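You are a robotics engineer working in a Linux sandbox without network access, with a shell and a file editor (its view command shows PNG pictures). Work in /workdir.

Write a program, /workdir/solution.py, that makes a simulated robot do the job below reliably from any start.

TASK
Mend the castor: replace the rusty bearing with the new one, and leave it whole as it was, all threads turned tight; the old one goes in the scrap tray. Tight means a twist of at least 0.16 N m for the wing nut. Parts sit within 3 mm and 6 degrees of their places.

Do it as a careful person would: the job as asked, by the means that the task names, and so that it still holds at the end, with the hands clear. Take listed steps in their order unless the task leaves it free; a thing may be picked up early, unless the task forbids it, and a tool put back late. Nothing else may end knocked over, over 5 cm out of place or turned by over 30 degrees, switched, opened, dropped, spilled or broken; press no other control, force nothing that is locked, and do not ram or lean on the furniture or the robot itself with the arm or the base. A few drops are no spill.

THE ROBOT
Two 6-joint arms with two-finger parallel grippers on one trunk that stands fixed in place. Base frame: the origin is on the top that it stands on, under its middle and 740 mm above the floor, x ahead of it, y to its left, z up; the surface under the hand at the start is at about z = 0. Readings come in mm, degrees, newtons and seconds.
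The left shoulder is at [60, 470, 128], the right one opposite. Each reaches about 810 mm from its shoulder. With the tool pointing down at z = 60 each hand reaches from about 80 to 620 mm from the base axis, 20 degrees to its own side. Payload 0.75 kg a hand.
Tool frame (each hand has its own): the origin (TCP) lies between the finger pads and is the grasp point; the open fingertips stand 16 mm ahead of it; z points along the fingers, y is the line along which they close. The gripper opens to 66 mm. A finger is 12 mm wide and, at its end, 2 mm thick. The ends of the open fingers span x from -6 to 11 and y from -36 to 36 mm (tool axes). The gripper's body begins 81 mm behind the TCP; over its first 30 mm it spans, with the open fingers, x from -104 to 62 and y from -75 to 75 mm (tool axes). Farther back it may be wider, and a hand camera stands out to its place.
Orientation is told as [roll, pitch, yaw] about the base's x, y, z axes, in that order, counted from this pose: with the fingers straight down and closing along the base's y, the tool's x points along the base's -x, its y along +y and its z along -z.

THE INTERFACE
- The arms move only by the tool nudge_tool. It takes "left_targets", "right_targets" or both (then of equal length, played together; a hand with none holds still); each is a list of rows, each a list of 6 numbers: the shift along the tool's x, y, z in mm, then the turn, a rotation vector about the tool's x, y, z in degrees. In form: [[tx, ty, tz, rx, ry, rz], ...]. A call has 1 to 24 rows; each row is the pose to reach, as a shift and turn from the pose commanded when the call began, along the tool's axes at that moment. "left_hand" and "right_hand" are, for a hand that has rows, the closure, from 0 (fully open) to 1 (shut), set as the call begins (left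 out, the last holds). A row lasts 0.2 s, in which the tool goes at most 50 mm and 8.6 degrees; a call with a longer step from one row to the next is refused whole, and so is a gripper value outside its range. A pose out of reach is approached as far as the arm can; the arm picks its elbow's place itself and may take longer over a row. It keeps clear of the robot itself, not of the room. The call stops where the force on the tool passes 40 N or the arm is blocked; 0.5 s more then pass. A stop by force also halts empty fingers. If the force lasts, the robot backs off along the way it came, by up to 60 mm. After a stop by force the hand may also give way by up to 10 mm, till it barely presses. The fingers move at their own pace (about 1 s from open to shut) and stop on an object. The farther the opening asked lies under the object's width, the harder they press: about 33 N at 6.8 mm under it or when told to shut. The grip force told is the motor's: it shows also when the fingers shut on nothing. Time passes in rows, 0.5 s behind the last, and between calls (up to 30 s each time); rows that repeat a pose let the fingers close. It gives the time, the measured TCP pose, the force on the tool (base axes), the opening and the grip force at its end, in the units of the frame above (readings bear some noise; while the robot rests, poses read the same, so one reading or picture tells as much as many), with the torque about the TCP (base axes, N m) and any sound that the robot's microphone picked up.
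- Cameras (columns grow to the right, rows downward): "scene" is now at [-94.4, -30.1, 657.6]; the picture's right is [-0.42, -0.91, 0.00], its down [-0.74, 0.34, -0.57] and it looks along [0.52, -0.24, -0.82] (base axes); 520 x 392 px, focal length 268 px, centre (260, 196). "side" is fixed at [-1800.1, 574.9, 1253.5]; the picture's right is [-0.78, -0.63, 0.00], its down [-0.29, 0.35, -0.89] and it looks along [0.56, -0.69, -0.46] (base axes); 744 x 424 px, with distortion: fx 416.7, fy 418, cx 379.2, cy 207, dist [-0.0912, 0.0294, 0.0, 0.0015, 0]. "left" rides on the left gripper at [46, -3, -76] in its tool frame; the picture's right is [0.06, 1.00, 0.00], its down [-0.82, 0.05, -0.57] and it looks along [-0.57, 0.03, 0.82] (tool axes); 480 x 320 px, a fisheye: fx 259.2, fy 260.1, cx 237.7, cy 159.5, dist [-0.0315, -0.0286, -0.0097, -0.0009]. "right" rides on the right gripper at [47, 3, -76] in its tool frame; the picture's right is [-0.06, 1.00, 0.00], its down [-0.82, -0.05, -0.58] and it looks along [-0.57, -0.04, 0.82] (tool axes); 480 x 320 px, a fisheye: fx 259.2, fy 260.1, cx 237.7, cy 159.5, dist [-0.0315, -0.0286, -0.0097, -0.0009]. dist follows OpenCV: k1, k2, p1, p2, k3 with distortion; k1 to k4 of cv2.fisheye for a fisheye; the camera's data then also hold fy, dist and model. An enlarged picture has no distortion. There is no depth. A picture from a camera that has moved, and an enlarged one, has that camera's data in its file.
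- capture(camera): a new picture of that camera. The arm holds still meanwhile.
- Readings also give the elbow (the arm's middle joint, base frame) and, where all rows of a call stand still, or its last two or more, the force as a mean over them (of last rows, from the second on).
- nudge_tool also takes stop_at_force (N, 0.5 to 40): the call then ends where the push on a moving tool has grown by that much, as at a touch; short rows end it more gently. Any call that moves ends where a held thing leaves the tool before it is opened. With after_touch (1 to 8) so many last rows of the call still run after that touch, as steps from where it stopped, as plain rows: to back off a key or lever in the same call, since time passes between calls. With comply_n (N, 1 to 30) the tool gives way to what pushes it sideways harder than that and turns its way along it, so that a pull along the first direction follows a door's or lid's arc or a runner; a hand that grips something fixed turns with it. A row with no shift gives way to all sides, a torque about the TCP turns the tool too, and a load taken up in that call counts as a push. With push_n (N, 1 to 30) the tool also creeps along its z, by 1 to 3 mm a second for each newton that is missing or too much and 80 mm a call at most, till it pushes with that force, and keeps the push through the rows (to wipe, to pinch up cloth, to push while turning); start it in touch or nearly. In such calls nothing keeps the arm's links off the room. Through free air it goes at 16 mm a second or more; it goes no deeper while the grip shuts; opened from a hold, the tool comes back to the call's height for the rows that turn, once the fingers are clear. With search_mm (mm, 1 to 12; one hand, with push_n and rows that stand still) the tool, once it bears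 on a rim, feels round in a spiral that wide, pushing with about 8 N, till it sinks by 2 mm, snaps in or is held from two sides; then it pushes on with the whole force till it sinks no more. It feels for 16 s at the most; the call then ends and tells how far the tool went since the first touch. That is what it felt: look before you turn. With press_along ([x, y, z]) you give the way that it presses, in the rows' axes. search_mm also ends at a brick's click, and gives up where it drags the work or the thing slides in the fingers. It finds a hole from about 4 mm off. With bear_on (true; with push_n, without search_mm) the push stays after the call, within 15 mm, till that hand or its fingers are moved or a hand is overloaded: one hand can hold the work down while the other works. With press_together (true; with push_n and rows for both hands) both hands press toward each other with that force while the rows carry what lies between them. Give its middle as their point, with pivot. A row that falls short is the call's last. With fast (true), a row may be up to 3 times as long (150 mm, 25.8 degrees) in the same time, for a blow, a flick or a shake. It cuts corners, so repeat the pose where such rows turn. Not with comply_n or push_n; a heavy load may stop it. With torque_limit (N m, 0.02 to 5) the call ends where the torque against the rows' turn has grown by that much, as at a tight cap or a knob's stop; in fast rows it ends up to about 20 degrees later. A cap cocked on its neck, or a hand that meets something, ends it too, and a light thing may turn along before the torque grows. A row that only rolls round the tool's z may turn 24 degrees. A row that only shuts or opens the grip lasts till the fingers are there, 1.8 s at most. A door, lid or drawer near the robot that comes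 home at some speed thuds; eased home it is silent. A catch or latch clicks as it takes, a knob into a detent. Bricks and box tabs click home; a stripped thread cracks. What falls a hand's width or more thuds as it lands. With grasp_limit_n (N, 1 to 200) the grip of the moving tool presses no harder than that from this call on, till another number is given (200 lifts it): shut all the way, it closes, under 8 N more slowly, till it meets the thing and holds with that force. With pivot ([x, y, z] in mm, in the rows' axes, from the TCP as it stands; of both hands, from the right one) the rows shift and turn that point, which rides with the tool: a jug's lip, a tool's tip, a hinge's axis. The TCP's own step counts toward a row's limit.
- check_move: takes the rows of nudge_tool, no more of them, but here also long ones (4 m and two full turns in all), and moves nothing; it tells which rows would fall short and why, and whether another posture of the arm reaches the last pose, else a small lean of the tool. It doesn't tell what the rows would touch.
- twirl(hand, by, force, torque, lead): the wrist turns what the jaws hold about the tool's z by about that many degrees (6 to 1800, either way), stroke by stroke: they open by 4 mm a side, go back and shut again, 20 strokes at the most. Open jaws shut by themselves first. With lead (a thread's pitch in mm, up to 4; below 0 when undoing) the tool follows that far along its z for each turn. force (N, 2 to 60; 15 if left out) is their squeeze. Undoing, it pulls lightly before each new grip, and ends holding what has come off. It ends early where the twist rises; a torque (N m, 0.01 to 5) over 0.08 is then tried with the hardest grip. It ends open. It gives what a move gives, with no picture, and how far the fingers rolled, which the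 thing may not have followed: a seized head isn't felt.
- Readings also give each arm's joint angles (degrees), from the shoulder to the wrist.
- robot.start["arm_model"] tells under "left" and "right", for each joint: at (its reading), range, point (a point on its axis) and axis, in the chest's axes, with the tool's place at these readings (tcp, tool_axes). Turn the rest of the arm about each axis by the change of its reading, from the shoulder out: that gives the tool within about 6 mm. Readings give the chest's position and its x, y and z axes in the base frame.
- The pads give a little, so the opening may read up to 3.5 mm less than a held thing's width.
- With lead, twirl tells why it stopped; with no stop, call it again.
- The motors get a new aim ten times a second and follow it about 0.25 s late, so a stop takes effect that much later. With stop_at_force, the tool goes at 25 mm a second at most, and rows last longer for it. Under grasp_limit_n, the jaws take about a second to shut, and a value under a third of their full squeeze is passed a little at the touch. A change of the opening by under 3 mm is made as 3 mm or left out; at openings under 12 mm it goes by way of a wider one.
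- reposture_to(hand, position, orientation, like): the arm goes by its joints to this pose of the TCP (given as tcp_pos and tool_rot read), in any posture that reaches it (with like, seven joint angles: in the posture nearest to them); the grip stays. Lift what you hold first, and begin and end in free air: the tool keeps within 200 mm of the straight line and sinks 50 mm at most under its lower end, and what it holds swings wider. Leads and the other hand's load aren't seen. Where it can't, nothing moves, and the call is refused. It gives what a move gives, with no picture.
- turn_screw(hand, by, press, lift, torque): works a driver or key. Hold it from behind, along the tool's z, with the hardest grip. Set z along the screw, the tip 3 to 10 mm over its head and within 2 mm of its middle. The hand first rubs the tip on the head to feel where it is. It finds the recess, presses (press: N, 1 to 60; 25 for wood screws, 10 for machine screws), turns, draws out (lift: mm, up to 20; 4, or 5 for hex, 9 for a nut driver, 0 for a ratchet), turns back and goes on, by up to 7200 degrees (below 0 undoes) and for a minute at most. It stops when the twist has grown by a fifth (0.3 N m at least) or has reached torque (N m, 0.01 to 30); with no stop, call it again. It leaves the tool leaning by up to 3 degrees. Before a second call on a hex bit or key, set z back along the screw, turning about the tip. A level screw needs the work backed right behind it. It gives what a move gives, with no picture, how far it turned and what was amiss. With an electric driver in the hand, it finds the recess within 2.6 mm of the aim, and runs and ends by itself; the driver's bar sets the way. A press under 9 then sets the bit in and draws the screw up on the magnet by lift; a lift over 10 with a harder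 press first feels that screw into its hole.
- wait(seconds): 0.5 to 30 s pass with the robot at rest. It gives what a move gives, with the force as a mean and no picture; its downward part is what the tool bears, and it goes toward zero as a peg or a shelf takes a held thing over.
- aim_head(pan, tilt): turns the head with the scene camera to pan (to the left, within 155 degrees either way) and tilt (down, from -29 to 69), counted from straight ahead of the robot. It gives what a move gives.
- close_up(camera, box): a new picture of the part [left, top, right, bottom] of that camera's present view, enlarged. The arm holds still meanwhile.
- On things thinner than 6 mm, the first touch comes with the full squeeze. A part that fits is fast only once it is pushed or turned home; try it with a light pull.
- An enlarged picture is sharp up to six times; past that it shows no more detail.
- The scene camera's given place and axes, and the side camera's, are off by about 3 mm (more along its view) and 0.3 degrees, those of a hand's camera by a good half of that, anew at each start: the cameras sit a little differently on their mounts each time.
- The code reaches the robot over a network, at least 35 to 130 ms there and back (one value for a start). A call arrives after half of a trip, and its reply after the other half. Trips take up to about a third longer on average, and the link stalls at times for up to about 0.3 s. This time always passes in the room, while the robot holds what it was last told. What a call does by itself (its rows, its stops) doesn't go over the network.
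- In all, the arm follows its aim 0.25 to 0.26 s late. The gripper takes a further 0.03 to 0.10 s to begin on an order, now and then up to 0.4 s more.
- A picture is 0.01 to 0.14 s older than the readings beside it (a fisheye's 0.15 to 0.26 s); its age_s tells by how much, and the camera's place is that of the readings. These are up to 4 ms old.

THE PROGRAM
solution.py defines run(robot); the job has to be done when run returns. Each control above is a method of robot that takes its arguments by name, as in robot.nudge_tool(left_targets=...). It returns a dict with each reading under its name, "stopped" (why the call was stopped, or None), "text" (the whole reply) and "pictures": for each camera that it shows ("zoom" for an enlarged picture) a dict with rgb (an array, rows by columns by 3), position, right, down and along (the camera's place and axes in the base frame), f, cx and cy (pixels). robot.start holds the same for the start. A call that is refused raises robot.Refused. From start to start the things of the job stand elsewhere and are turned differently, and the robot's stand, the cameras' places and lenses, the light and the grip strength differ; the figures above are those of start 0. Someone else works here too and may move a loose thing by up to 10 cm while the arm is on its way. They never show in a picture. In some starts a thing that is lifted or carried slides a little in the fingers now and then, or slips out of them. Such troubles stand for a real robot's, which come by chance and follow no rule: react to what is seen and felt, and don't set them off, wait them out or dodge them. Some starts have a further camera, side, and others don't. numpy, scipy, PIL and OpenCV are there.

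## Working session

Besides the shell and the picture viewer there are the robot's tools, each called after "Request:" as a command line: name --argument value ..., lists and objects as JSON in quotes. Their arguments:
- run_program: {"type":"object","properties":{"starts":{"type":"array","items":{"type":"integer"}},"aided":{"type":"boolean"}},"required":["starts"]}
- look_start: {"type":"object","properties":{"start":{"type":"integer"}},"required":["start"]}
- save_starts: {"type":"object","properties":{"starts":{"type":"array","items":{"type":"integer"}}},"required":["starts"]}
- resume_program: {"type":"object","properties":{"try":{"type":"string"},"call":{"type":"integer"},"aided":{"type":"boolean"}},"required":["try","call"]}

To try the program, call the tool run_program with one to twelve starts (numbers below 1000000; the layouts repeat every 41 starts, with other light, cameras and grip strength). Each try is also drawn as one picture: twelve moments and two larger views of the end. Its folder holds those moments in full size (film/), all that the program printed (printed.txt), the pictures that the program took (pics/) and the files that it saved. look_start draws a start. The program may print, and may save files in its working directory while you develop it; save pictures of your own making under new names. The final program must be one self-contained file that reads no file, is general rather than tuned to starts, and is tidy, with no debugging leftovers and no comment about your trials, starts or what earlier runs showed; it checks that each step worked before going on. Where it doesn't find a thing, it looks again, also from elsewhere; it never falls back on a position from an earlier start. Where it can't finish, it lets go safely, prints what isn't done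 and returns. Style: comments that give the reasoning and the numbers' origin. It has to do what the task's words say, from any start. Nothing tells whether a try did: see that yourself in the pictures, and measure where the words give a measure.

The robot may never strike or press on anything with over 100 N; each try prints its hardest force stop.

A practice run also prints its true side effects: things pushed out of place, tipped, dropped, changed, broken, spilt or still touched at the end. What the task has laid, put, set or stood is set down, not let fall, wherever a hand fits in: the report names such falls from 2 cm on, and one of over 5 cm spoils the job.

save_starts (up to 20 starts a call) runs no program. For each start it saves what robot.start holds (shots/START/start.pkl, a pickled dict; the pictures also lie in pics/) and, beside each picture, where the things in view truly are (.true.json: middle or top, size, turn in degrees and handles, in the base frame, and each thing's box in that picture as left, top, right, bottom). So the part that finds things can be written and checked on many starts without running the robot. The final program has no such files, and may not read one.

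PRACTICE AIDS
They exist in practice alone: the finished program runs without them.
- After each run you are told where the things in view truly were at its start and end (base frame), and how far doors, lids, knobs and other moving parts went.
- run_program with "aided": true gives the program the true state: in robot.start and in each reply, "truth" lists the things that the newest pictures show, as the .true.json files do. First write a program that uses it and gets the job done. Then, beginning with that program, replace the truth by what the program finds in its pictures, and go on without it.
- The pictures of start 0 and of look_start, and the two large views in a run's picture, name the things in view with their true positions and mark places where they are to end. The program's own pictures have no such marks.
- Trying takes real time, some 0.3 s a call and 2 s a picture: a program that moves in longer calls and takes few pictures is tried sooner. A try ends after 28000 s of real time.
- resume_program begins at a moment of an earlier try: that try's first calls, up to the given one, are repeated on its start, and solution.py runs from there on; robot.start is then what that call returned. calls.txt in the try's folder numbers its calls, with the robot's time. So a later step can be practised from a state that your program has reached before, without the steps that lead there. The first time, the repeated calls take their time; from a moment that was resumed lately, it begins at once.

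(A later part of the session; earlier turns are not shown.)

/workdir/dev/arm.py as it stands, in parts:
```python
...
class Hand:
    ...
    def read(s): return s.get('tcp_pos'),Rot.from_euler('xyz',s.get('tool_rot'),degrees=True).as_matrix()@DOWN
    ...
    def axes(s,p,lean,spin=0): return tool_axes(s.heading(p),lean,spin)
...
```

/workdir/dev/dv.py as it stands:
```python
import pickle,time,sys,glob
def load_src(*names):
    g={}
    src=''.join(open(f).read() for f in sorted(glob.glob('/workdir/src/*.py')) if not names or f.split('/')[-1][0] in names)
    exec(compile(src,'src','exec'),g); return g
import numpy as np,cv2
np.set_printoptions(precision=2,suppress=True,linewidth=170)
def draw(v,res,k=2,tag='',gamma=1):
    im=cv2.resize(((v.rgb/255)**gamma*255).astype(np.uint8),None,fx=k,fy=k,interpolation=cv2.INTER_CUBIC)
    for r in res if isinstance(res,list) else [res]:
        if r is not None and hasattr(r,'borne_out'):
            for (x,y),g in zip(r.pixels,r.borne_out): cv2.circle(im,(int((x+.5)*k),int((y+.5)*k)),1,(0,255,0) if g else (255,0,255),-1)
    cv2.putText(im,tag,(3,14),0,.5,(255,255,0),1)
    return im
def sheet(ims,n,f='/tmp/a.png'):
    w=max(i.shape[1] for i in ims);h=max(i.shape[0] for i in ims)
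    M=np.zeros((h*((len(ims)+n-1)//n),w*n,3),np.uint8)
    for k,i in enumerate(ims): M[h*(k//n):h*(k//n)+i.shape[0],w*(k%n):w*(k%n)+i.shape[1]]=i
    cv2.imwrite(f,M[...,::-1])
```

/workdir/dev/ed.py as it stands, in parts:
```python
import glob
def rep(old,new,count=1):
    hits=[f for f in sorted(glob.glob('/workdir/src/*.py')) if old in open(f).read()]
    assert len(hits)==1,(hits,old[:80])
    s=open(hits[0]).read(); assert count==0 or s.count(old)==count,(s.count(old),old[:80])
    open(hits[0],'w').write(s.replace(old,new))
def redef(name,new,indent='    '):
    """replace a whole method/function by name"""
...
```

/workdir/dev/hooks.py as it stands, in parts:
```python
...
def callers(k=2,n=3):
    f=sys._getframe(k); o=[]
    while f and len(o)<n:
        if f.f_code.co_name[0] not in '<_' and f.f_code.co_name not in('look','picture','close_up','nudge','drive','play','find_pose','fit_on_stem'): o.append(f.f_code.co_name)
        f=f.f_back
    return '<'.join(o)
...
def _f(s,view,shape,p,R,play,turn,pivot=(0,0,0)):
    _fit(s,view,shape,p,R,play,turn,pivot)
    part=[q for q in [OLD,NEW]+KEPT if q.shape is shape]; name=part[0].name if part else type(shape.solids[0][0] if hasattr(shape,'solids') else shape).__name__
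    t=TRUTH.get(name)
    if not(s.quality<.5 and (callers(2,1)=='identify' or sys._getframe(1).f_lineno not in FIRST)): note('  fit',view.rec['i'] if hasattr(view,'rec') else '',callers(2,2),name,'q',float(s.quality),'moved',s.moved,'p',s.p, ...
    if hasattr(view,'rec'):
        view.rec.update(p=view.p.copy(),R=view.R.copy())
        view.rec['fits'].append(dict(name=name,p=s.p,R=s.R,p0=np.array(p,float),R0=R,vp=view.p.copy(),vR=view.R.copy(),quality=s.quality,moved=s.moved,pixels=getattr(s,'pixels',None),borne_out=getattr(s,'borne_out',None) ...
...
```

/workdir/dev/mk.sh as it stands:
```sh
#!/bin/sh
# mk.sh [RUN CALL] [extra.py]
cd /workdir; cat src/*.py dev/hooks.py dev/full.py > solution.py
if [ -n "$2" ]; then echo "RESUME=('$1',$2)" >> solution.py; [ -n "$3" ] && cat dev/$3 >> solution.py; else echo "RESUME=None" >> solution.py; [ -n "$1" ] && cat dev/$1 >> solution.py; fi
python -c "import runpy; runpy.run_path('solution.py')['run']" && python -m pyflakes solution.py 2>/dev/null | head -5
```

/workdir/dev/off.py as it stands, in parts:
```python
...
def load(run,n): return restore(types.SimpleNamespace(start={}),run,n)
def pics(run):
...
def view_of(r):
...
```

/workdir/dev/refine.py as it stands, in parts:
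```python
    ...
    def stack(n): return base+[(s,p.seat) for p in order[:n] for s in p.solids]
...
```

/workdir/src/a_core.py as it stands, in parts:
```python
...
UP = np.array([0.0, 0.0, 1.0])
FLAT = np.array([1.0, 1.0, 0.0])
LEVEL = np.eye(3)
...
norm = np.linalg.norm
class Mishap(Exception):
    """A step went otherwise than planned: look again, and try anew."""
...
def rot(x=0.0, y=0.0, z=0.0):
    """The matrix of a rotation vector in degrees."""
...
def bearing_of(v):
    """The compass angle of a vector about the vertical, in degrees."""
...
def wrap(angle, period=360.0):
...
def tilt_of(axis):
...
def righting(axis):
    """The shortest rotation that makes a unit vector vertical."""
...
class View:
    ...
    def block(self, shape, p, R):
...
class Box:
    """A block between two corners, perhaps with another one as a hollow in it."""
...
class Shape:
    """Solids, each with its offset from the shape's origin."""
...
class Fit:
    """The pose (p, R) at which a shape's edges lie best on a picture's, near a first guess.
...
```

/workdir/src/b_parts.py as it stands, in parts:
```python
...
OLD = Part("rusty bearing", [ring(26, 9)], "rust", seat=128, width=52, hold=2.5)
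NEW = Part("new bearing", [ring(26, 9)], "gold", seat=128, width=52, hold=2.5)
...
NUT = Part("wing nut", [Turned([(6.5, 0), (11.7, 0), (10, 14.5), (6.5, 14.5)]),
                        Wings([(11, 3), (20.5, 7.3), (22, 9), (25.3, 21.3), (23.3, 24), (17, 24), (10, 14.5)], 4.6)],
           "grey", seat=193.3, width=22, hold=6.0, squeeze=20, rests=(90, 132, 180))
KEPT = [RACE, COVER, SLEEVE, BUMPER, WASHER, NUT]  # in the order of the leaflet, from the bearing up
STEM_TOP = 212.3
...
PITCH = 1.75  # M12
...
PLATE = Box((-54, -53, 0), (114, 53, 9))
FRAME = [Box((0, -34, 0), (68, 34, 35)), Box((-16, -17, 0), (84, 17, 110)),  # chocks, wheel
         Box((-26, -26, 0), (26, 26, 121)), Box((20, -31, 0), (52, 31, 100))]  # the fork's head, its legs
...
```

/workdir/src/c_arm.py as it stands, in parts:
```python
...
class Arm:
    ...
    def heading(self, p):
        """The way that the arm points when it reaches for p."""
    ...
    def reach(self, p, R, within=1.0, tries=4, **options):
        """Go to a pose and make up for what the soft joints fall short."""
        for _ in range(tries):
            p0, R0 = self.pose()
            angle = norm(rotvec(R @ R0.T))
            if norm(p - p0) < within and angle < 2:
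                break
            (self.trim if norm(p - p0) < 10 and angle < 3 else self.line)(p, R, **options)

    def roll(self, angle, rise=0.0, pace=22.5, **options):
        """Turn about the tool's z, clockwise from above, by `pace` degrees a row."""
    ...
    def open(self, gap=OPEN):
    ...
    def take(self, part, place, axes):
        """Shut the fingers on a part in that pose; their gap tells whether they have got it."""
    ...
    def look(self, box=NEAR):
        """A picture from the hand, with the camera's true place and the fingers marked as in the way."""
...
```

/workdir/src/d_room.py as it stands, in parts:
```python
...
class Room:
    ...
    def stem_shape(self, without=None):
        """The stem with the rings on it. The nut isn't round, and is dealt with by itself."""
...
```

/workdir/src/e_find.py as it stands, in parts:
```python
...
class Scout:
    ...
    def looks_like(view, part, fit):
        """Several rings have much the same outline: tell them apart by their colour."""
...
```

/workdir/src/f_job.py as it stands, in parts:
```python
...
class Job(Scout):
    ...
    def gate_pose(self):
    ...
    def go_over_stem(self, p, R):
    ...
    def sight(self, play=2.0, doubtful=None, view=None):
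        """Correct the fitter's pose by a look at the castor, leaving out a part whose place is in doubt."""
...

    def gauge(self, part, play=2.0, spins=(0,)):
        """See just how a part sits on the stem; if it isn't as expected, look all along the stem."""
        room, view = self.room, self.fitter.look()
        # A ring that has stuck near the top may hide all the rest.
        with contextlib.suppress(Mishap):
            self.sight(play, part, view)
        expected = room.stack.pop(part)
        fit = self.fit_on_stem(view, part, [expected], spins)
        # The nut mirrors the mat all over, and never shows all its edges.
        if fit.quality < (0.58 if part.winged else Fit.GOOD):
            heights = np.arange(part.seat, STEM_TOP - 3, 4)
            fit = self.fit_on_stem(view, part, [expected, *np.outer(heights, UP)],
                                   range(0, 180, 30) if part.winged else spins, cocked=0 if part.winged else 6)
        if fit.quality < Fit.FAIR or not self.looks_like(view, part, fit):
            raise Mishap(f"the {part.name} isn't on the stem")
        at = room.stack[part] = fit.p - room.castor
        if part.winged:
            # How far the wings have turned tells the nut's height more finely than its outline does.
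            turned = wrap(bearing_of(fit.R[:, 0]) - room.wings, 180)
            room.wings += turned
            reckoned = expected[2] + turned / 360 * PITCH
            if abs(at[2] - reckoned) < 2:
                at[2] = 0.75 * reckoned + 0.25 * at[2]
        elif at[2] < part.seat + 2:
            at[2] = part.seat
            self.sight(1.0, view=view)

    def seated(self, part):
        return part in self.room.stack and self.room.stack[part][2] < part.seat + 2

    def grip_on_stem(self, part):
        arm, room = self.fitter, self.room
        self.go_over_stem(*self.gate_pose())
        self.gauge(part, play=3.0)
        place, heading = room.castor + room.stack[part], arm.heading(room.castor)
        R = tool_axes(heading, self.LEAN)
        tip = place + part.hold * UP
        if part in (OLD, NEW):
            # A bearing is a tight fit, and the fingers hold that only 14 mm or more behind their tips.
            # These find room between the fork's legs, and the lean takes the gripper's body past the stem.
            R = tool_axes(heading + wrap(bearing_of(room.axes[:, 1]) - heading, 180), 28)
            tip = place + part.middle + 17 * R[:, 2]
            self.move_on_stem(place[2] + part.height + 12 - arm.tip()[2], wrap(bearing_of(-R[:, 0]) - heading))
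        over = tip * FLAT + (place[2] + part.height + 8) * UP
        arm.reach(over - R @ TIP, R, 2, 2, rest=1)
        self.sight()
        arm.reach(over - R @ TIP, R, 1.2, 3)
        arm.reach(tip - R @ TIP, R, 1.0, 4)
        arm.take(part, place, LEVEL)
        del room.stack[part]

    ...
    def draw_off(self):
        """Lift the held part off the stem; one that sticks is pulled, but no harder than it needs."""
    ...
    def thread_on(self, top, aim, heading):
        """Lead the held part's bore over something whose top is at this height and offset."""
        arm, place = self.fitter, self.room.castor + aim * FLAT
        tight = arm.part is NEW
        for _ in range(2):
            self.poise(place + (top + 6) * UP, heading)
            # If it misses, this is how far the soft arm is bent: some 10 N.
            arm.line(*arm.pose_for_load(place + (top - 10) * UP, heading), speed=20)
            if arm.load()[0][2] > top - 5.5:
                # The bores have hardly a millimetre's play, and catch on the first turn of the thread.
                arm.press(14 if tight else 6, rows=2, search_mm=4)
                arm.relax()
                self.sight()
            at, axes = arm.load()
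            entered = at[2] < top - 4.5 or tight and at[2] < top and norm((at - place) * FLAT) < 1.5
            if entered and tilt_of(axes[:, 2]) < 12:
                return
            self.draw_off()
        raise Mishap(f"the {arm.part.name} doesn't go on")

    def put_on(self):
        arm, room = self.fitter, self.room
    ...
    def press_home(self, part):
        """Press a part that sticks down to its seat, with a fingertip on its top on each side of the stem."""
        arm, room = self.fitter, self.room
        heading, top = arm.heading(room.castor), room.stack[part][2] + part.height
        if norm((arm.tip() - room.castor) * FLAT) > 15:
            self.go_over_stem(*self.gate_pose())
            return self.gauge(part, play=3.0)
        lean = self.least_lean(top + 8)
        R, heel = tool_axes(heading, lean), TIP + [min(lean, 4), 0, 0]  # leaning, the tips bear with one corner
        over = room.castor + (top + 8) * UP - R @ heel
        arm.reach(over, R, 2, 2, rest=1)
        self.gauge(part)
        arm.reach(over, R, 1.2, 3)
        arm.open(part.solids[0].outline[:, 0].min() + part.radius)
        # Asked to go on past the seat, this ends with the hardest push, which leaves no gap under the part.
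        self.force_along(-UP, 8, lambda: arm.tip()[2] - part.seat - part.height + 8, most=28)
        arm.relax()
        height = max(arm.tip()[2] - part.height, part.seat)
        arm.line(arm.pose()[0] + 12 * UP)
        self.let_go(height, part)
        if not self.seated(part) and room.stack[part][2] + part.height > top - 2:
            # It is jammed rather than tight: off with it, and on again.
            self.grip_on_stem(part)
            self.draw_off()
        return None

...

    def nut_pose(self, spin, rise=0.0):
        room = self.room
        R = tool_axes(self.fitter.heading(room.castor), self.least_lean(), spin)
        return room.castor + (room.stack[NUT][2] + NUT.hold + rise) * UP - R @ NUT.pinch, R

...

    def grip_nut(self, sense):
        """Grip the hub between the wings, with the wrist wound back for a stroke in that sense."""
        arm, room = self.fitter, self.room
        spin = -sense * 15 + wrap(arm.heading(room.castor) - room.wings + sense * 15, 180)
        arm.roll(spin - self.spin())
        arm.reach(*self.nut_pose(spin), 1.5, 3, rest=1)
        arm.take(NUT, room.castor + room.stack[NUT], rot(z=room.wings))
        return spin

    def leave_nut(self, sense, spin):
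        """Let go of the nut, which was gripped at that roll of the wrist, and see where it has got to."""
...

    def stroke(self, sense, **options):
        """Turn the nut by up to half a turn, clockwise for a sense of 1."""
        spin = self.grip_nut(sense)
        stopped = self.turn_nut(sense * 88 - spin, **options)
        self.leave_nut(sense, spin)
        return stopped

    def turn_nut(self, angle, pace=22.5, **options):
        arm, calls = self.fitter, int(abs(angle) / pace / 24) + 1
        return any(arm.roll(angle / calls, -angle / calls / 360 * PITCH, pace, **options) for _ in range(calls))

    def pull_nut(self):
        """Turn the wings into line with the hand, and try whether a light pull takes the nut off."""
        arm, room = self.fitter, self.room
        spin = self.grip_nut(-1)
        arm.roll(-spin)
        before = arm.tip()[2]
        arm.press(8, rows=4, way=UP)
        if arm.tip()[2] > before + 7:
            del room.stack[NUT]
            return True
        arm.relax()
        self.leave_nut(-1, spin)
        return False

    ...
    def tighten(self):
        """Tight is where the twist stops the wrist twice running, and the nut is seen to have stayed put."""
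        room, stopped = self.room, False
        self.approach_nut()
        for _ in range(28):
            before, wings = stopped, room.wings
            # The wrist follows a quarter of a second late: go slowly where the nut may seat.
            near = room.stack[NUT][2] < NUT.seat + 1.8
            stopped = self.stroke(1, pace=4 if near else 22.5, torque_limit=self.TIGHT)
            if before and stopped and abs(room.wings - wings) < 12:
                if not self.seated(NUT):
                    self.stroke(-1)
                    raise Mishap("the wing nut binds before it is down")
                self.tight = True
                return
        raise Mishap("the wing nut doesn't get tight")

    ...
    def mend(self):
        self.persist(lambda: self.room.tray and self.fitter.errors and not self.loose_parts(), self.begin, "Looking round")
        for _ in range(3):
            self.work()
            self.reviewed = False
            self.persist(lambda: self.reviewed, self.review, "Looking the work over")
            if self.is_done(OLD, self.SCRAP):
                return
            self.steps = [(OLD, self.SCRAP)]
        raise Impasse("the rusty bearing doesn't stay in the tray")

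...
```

View /tmp/a.png

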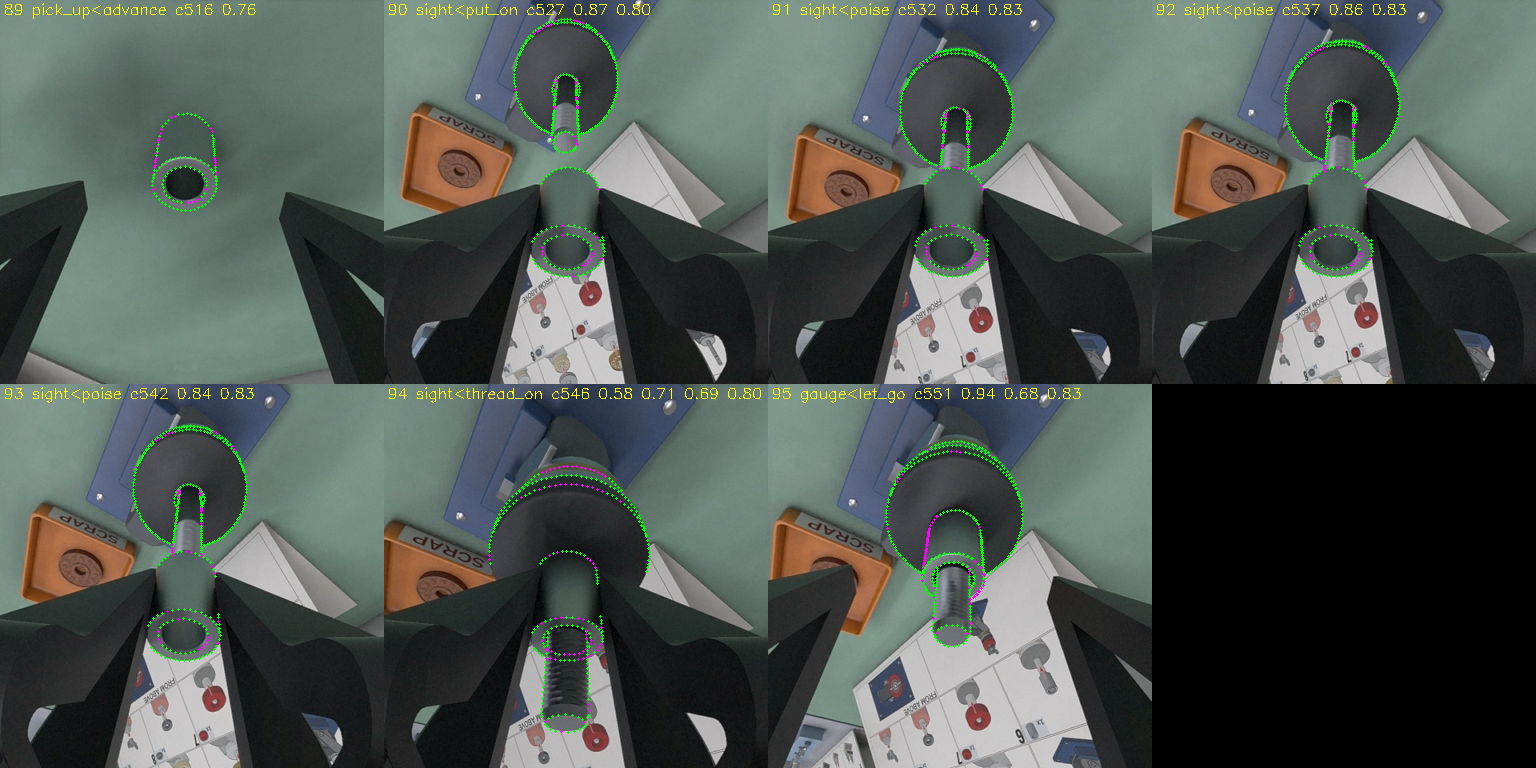

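```bash
cd /workdir/dev; PYTHONPATH=$PYTHONPATH:. python /tmp/t3.py
```

```text
-89.74766846262837
70 new bearing 0.66 [0.53 0.05 0.45] [-0.11  0.63  0.  ] yaw -89.2 tilt 1.2 1 {}
84 dust cover 0.73 [-2.2  -0.56 -0.03] [ 0.48 -1.06  0.  ] yaw -89.5 tilt 1.1 1 {'new b': array([0., 0.]), 'top r': array([ 0., -1.])}
90 steel sleeve 0.77 [ 1.68 -0.43 -0.64] [-0.04 -0.46  0.  ] yaw -89.6 tilt 2.7 4 {'new b': array([0., 0.]), 'top r': array([ 1., -1.]), 'dust ': array([-1.,  0.])}
92 steel sleeve 0.78 [ 2.52  0.13 -0.81] [ 0.12 -1.42  0.  ] yaw -89.7 tilt 1.7 3 {'new b': array([0., 0.]), 'top r': array([ 1., -1.]), 'dust ': array([-1.,  0.])}
99 red bumper 0.75 [ 5.26 -2.27 -0.44] [2.02 1.21 0.  ] yaw -89.5 tilt 2.7 4 {'new b': array([0., 0.]), 'top r': array([ 1., -1.]), 'dust ': array([0., 0.]), 'steel': array([-1.,  0.])}
108 thick washer 0.78 [ 3.26 -0.55  0.02] [-0.08 -0.18  0.  ] yaw -89.5 tilt 0.9 2 {'new b': array([0., 0.]), 'top r': array([0., 0.]), 'dust ': array([-1.,  1.]), 'steel': array([0., 1.]), 'red b': array([-1.,  1.])}
```

View /tmp/a.png

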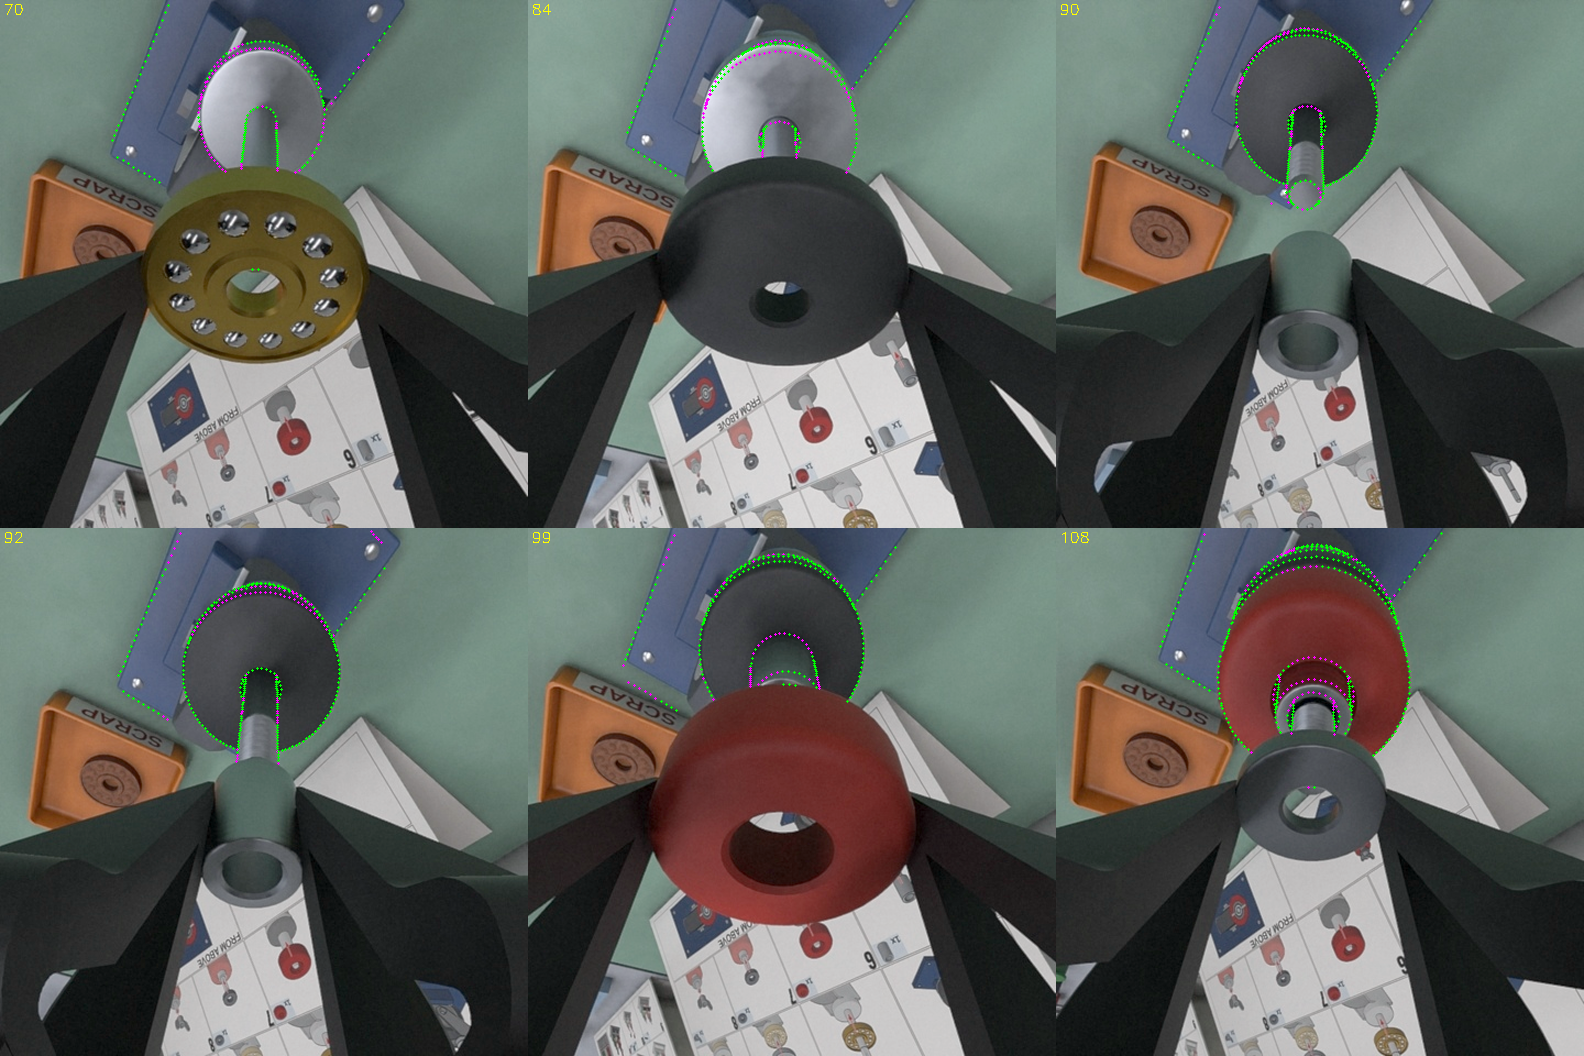

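```bash
cd /workdir; cat > /tmp/t.py <<'EOF'
exec(open('/workdir/dev/off.py').read())
Fit.__init__=_fit
Shape.STRIDES=np.r_[np.arange(0.5, 10, 0.5), np.arange(10, 120, 1.2),np.arange(120,250,3)]
np.set_printoptions(precision=2)
class WB(Box):
    def __init__(s,b,w): Box.__init__(s,b.low,b.high); s.w=w
    def edges(s,eye):
        for p,t,w in Box.edges(s,eye): yield p,t,w*s.w
for run in sys.argv[1:]:
    ck=sorted(pickle.load(open(glob.glob(f'/workdir/runs/{run}*/ck.pkl')[0],'rb')))
    J=load(run,ck[1]); L=pics(run); room=J.room
    true=np.array(L[5]['truth']['rusty bearing']['centre'])*FLAT
    import collections; E=collections.defaultdict(list); Q=collections.defaultdict(list); Y=collections.defaultdict(list); yaw=0
    for r in L:
        if not r['tag'].startswith('sight') or len(r['fits'])<2 or r['fits'][0]['name']=='Turned' or r['n']>900: continue
        h=r['fits'][0]; T=r['truth']; part=[p for p in [OLD,NEW]+KEPT if p.name==h['name']][0]
        if h['quality']<.6: continue
        v=view_of(dict(r,p=h['vp'],R=h['vR'])); v.block(part.shape,h['p'],h['R'])
        room.stack={p:p.seat*UP for p in [OLD,NEW]+KEPT if p is not part and p.name in T and norm((T[p.name]['centre']-true)*FLAT)<4 and abs(T[p.name]['foot_top_z'][0]-p.seat)<3}
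        v.block(Shape(FRAME[:2]+FRAME[3:]),room.castor,room.axes)
        hd=J.fitter.heading(true)
        E['run'].append([*rot(z=-hd)@(r['p']+r['R']@h['vR'].T@(h['p']+h['R']@part.middle-h['vp'])-room.castor+true-T[part.name]['centre']),tilt_of(r['R']@h['vR'].T@h['R'][:,2])-T[part.name]['tilt']]); Q['run'].append(r['fits'][-1]['quality'])
        for k,w,tu in (('w4',4,1.2),('w10',10,1.2)):
            f=Fit(v,Shape([WB(PLATE,w)],room.stem_shape().solids),room.castor,room.axes@rot(z=yaw),[2,2,.5],[tu,tu,1.5],160*UP)
            back=righting(f.R[:,2]); c=back@(h['p']+h['R']@part.middle-f.p)+true
            E[k].append([*(rot(z=-hd)@(c-T[part.name]['centre'])),tilt_of(back@h['R'][:,2])-T[part.name]['tilt']]); Q[k].append(f.quality)
            Y[k].append(bearing_of(f.R[:,0])-bearing_of(room.axes[:,0]))
        yaw=np.median(Y['w10'])
    for k in E: e=np.array(E[k]); print(run,k,len(e),'mean',e.mean(0),'sd',e.std(0),'max %.1f'%abs(e[:,0]).max(),'q %.2f min %.2f'%(np.mean(Q[k]),np.min(Q[k])),'yaw %.1f %.1f'%(np.mean(Y[k] or [0]),np.std(Y[k] or [0])))
EOF
(python /tmp/t.py 060_start4 060_start10 > /tmp/o1 & python /tmp/t.py 060_start11 060_start31 > /tmp/o2; wait; cat /tmp/o1 /tmp/o2)
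```

```text
060_start4 run 39 mean [ 0.93  0.06 -0.58 -0.86] sd [0.85 0.4  0.52 1.09] max 3.1 q 0.81 min 0.59 yaw 0.0 0.0
060_start4 w4 39 mean [ 1.23 -0.22 -0.58 -0.37] sd [1.1  0.34 0.51 0.79] max 3.7 q 0.79 min 0.70 yaw -3.1 0.9
060_start4 w10 39 mean [ 1.31 -0.3  -0.72 -0.41] sd [1.09 0.41 0.5  0.78] max 3.7 q 0.80 min 0.69 yaw -2.8 1.0
060_start10 run 21 mean [ 0.94 -0.14 -0.59 -0.57] sd [0.86 0.44 0.46 1.08] max 3.1 q 0.79 min 0.62 yaw 0.0 0.0
060_start10 w4 21 mean [ 1.54 -0.16 -0.63 -0.41] sd [0.99 0.31 0.44 0.9 ] max 3.1 q 0.77 min 0.68 yaw 0.8 0.6
060_start10 w10 21 mean [ 1.49 -0.16 -0.74 -0.37] sd [0.94 0.31 0.46 0.88] max 3.1 q 0.82 min 0.72 yaw 0.9 0.7
060_start11 run 28 mean [ 0.9  -0.13 -0.25 -0.98] sd [1.32 0.46 0.69 1.24] max 3.6 q 0.81 min 0.61 yaw 0.0 0.0
060_start11 w4 28 mean [ 0.75 -0.36 -0.4  -0.42] sd [2.08 0.57 0.66 0.81] max 5.7 q 0.78 min 0.70 yaw 0.5 0.8
060_start11 w10 28 mean [ 1.1  -0.4  -0.53 -0.42] sd [1.98 0.6  0.65 0.81] max 5.7 q 0.80 min 0.57 yaw 0.6 0.8
060_start31 run 22 mean [ 0.82 -0.21  1.01 -0.79] sd [1.44 0.65 1.49 0.82] max 3.5 q 0.82 min 0.67 yaw 0.0 0.0
060_start31 w4 22 mean [ 0.89 -0.57  0.9  -0.41] sd [1.49 0.47 1.47 0.91] max 3.5 q 0.78 min 0.70 yaw -2.7 0.8
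060_start31 w10 22 mean [ 0.94 -0.56  0.78 -0.4 ] sd [1.44 0.45 1.48 0.89] max 3.5 q 0.81 min 0.67 yaw -2.7 0.8
```

```bash
cd /workdir/dev; cat > /tmp/e.py <<'EOF'
from ed import *
rep('seat=193.3','seat=193.8')
rep('NUT.seat + 1.8','NUT.seat + 1.5')
rep('''            if norm(p - p0) < within and angle < 2:''','''            if norm((p - p0) / within) < 1 and angle < 2:''')
redef('fit_on_stem','''
    def fit_on_stem(self, view, part, places, spins=(0,), unsure=False):
        """The best fit of a part near any of these places, with the rest of the stack in the way."""
        room, blockers = self.room, list(view.blockers)
        view.block(room.stem_shape(without=part), room.castor, LEVEL)
        if part.winged:  # the thread centres the nut
            play, turn = (1.5 if unsure else [0.4, 0.4, 1.5]), [0.2, 0.2, 10]
        else:  # the rings have play, and may sit cocked where they have stuck
            play, turn = [1, 1, 1.5], np.multiply([1, 1, 0], 6 if unsure else 0.5)
        fits = [Fit(view, part.shape, room.castor + at, rot(z=room.wings + spin), play, turn, part.middle)
                for at in places for spin in spins]
        view.blockers = blockers
        return max(fits, key=lambda fit: fit.quality * (fit.p[2] > part.seat - 3))
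''')
redef('gauge','''
    def gauge(self, part, play=2.0, spins=(0,)):
        """See just how a part sits on the stem; if it isn't as expected, look all along the stem."""
        room, view = self.room, self.fitter.look()
        # A ring that has stuck near the top may hide all the rest.
        with contextlib.suppress(Mishap):
            self.sight(play, part, view)
        expected = room.stack.pop(part) * UP
        fit = self.fit_on_stem(view, part, [expected], spins, unsure=not part.winged and expected[2] > part.seat + 3)
        # The nut mirrors the mat all over, and never shows all its edges.
        if fit.quality < (0.58 if part.winged else Fit.GOOD):
            heights = np.arange(part.seat, STEM_TOP - 3, 4)
            fit = self.fit_on_stem(view, part, [expected, *np.outer(heights, UP)],
                                   range(0, 180, 30) if part.winged else spins, unsure=True)
        if fit.quality < Fit.FAIR or not self.looks_like(view, part, fit):
            raise Mishap(f"the {part.name} isn't on the stem")
        at = room.stack[part] = fit.p - room.castor
        if part.winged:
            # How far the wings have turned tells the nut's height more finely than its outline does.
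            turned = wrap(bearing_of(fit.R[:, 0]) - room.wings, 180)
            room.wings += turned
            reckoned = expected[2] + turned / 360 * PITCH
            if abs(at[2] - reckoned) < 3:
                at[2] = 0.75 * reckoned + 0.25 * at[2]
        elif at[2] < part.seat + 2:
            # The bores leave a ring 1.2 mm of play; what seems more is the camera's error.
            at[:] = at * min(1, 1.2 / norm(at[:2])) * FLAT + part.seat * UP
            self.sight(1.0, view=view)
        return fit
''')
rep('''            self.go_over_stem(*self.gate_pose())
            return self.gauge(part, play=3.0)
''','''            self.go_over_stem(*self.gate_pose())
            self.gauge(part, play=3.0)
            return
''')
rep('''        self.gauge(part)
        arm.reach(over, R, 1.2, 3)
''','''        # A cocked ring is pressed toward its high side: by 3 mm at the 12 degrees that its bore allows.
        arm.reach(over - 15 * self.gauge(part).R[:, 2] * FLAT, R, [1.2, 1.2, 5], 4)
''')
rep('''            self.draw_off()
        return None

    def let_go''','''            self.draw_off()

    def let_go''')
rep('''        return room.castor + (room.stack[NUT][2] + NUT.hold + rise) * UP - R @ NUT.pinch, R''','''        return room.castor + room.stack[NUT] + NUT.hold * UP - R @ NUT.pinch, R''')
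rep('def nut_pose(self, spin, rise=0.0):','def nut_pose(self, spin):')
redef('grip_nut','''
    def square_spin(self, sense, least):
        """The roll at which the fingers close square to the wings, counted in that sense, from `least` on."""
        return (sense * (self.fitter.heading(self.room.castor) - self.room.wings) - least) % 180 + least

    def grip_nut(self, spin):
        """Grip the hub between the wings. It is high enough for the fingers to be 3 mm up or down."""
        arm, room = self.fitter, self.room
        arm.roll(spin - self.spin())
        arm.reach(*self.nut_pose(spin), [2, 2, 3], 5, rest=1)
        arm.take(NUT, room.castor + room.stack[NUT], rot(z=room.wings))
''')
redef('stroke','''
    def stroke(self, sense, **options):
        """Turn the nut by up to half a turn, clockwise for a sense of 1.

        On a tight nut the fingers slip by 40 degrees till they bear on the wings, and 25 more build up
        the twist. To have that within the wrist's 110 degrees, the hub may be gripped ahead of square.
        """
        start = max(self.square_spin(sense, -135), -110)
        self.grip_nut(sense * start)
        stopped = self.turn_nut(sense * max(88 - start, 65), **options)
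        self.leave_nut(sense, sense * start)
        return stopped
''')
rep('''        spin = self.grip_nut(-1)
        arm.roll(-spin)
''','''        spin = self.square_spin(1, -75)
        self.grip_nut(spin)
        arm.roll(-spin)
''')
EOF
PYTHONPATH=$PYTHONPATH:. python /tmp/e.py; cd ..; grep -n "cocked\|rise=" src/*.py; grep STEP runs/060_start11/notes.txt | sed -n '30,36p'; dev/mk.sh 060_start11 666
```

```text
src/c_arm.py:239:    def roll(self, angle, rise=0.0, pace=22.5, **options):
src/f_job.py:259:        else:  # the rings have play, and may sit cocked where they have stuck
src/f_job.py:442:        # A cocked ring is pressed toward its high side: by 3 mm at the 12 degrees that its bore allows.
[605] == STEP thick washer held -> on the castor t 961 cpu 31
[625] == STEP wing nut lying -> on the castor t 989 cpu 32
[637] == STEP wing nut held -> on the castor t 1008 cpu 33
[666] == STEP wing nut stem -> on the castor t 1045 cpu 35
[835] == STEP wing nut stem -> on the castor t 1328 cpu 45
[886] == STEP wing nut stem -> on the castor t 1416 cpu 49
[1108] == STEP wing nut stem -> on the castor t 1806 cpu 65
```

Request:
resume_program --try "060_start11" --call 666 --aided true

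```text
start 11: the program ran to its end; ended at 1295 s after 160 calls; force stops 0; side effects: none; picture: runs/061_start11/film.png
truly, at the start (base frame, mm): new bearing middle [191.0, -237.0, 5.0], turned 100.0 degrees; top race middle [350.0, 20.0, 141.0], turned -90.0 degrees; dust cover middle [350.0, 20.0, 151.0], turned -90.0 degrees; steel sleeve middle [350.0, 20.0, 172.0], turned -90.0 degrees; red bumper middle [350.0, 20.0, 168.0], turned -90.0 degrees; thick washer middle [350.0, 20.0, 190.0], turned -90.0 degrees; wing nut middle [350.0, 20.0, 206.0], turned -90.0 degrees; rusty bearing middle [350.0, 20.0, 133.0], turned -90.0 degrees; castor scrap top [315.0, -187.0, 4.0], turned -175.0 degrees; letter o tile middle [320.0, 465.0, 29.0], turned -90.0 degrees; rupee tile middle [235.0, 465.0, 29.0], turned -90.0 degrees; figure nine tile middle [320.0, 535.0, 29.0], turned -90.0 degrees; letter y tile middle [235.0, 535.0, 29.0], turned -90.0 degrees; figure one tile middle [405.0, 535.0, 29.0], turned -90.0 degrees; letter i tile middle [320.0, 605.0, 29.0], turned -90.0 degrees; tile stand middle [320.0, 535.0, 8.0], turned -90.0 degrees
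truly, at the end (base frame, mm): new bearing middle [350.0, 20.0, 133.0], turned -136.0 degrees; top race middle [350.0, 20.0, 141.0], turned -89.0 degrees; dust cover middle [349.0, 21.0, 151.0], turned -89.0 degrees; steel sleeve middle [350.0, 21.0, 172.0], turned -82.0 degrees; red bumper middle [349.0, 21.0, 168.0], turned -89.0 degrees; thick washer middle [350.0, 21.0, 190.0], turned -61.0 degrees; wing nut middle [350.0, 20.0, 206.0], turned 29.0 degrees; rusty bearing middle [318.0, -183.0, 9.0], turned 44.0 degrees; castor scrap top [315.0, -185.0, 4.0], turned -175.0 degrees; rupee tile middle [235.0, 465.0, 29.0], turned -90.0 degrees; letter o tile middle [320.0, 465.0, 29.0], turned -90.0 degrees; letter y tile middle [235.0, 535.0, 29.0], turned -90.0 degrees; figure nine tile middle [320.0, 535.0, 29.0], turned -90.0 degrees; tile stand middle [320.0, 535.0, 8.0], turned -90.0 degrees; letter p tile middle [235.0, 605.0, 29.0], turned -90.0 degrees; figure one tile middle [405.0, 535.0, 29.0], turned -90.0 degrees
The castor is mended, and the rusty bearing lies in the scrap tray.
left [] calls 826 pics 18 real 223 cpu 11
```

```bash
cd /workdir; d=$(ls -d runs/* | tail -1); echo $d; grep -E "turn_nut|take<grip_nut|STOP|gauge<leave_nut|MISHAP|review" $d/notes.txt | awk -F'[][]' '{ if ($0 ~ /fit/) { if ($2!=last) print; last=$2 } else print }' | tail -18 | cut -c1-190
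```

```text
runs/061_start11
[778]   fit 10 gauge<leave_nut wing nut q 0.65 moved [ 0.1 -0.  -0.1  0.   0.  -1.5] p [347.6  17.1 195.6] tilt 0.0 yaw 34 TRUE [350.0, 20.0, 207.0] 195.00 29.00 0
[785]     l take<grip_nut 1 tip [344.   14.8 199.3] F [-1.  1.  1.] Tz 0.02 gap 23.80 j7 91 
[786]     l roll<turn_nut 8 tip [351.1  19.9 199.7] F [-11.  15.  -2.] Tz 0.13 gap 22.30 j7 -88 
[789]   fit 11 gauge<leave_nut wing nut q 0.66 moved [  0.1  -0.1  -0.    0.    0.  -16. ] p [347.6  17.  194.7] tilt 0.0 yaw -161 TRUE [350.0, 20.0, 207.0] 195.00 -164.00 0
[794]     l take<grip_nut 1 tip [343.7  15.7 199.7] F [-3.  7. -2.] Tz -0.02 gap 23.40 j7 76 
[795]     l roll<turn_nut 21 tip [345.5  20.  199.2] F [  5. -10.   3.] Tz 0.11 gap 22.10 j7 -6 
[796]     l roll<turn_nut 21 tip [352.   19.7 199.9] F [ 0. -1. -1.] Tz 0.10 gap 22.10 j7 -88 
[799]   fit 12 gauge<leave_nut wing nut q 0.68 moved [-0.1  0.2  0.3 -0.  -0.  18. ] p [347.4  17.3 194.1] tilt 0.0 yaw 53 TRUE [350.0, 20.0, 206.0] 194.00 48.00 0
[806]     l take<grip_nut 1 tip [344.   14.8 197.9] F [-0.  2. -0.] Tz 0.01 gap 23.60 j7 110 
[807] STOP stopped in row 15 (left hand): the torque grew by the amount asked; the commanded pose is now the measured one
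[807]     l roll<turn_nut 17 tip [341.1  17.7 198.9] F [  6. -10.   7.] Tz 0.07 gap 22.30 j7 58 
[810]   fit 13 gauge<leave_nut wing nut q 0.64 moved [-0.   0.1 -0.1  0.   0.   6.9] p [347.5  17.2 193.6] tilt 0.0 yaw 33 TRUE [350.0, 20.0, 206.0] 194.00 29.00 0
[815]     l take<grip_nut 1 tip [344.8  15.5 196.5] F [-8. 10. -3.] Tz 0.04 gap 23.70 j7 90 
[816] STOP stopped in row 10 (left hand): the torque grew by the amount asked; the commanded pose is now the measured one
[816]     l roll<turn_nut 23 tip [342.8  17.2 196.4] F [  6. -11.   8.] Tz -0.06 gap 22.60 j7 57 
[819]   fit 14 gauge<leave_nut wing nut q 0.63 moved [-0.   0.2  0.2  0.  -0.   8.7] p [347.5  17.3 193.9] tilt 0.0 yaw 34 TRUE [350.0, 20.0, 206.0] 194.00 29.00 0
[825]   fit 16 find_tray<review Box q 0.88 moved [ 0.7  2.4 -0.   0.   0.   0.3] p [ 313.3 -185.6   -0. ] tilt 0.0 yaw 5
[826]   fit 17 identify<review rusty bearing q 0.85 moved [ 3.4 -2.3 -3.9  0.3  0.6 -0. ] p [ 319.4 -184.8    0.1] tilt 0.7 TRUE [318.0, -183.0, 9.0] 4.00 44.00 0
```

```bash
cd /workdir; dev/mk.sh; tail -1 solution.py; cp -r src dev/src_bak2
```

```text
RESUME=None
```

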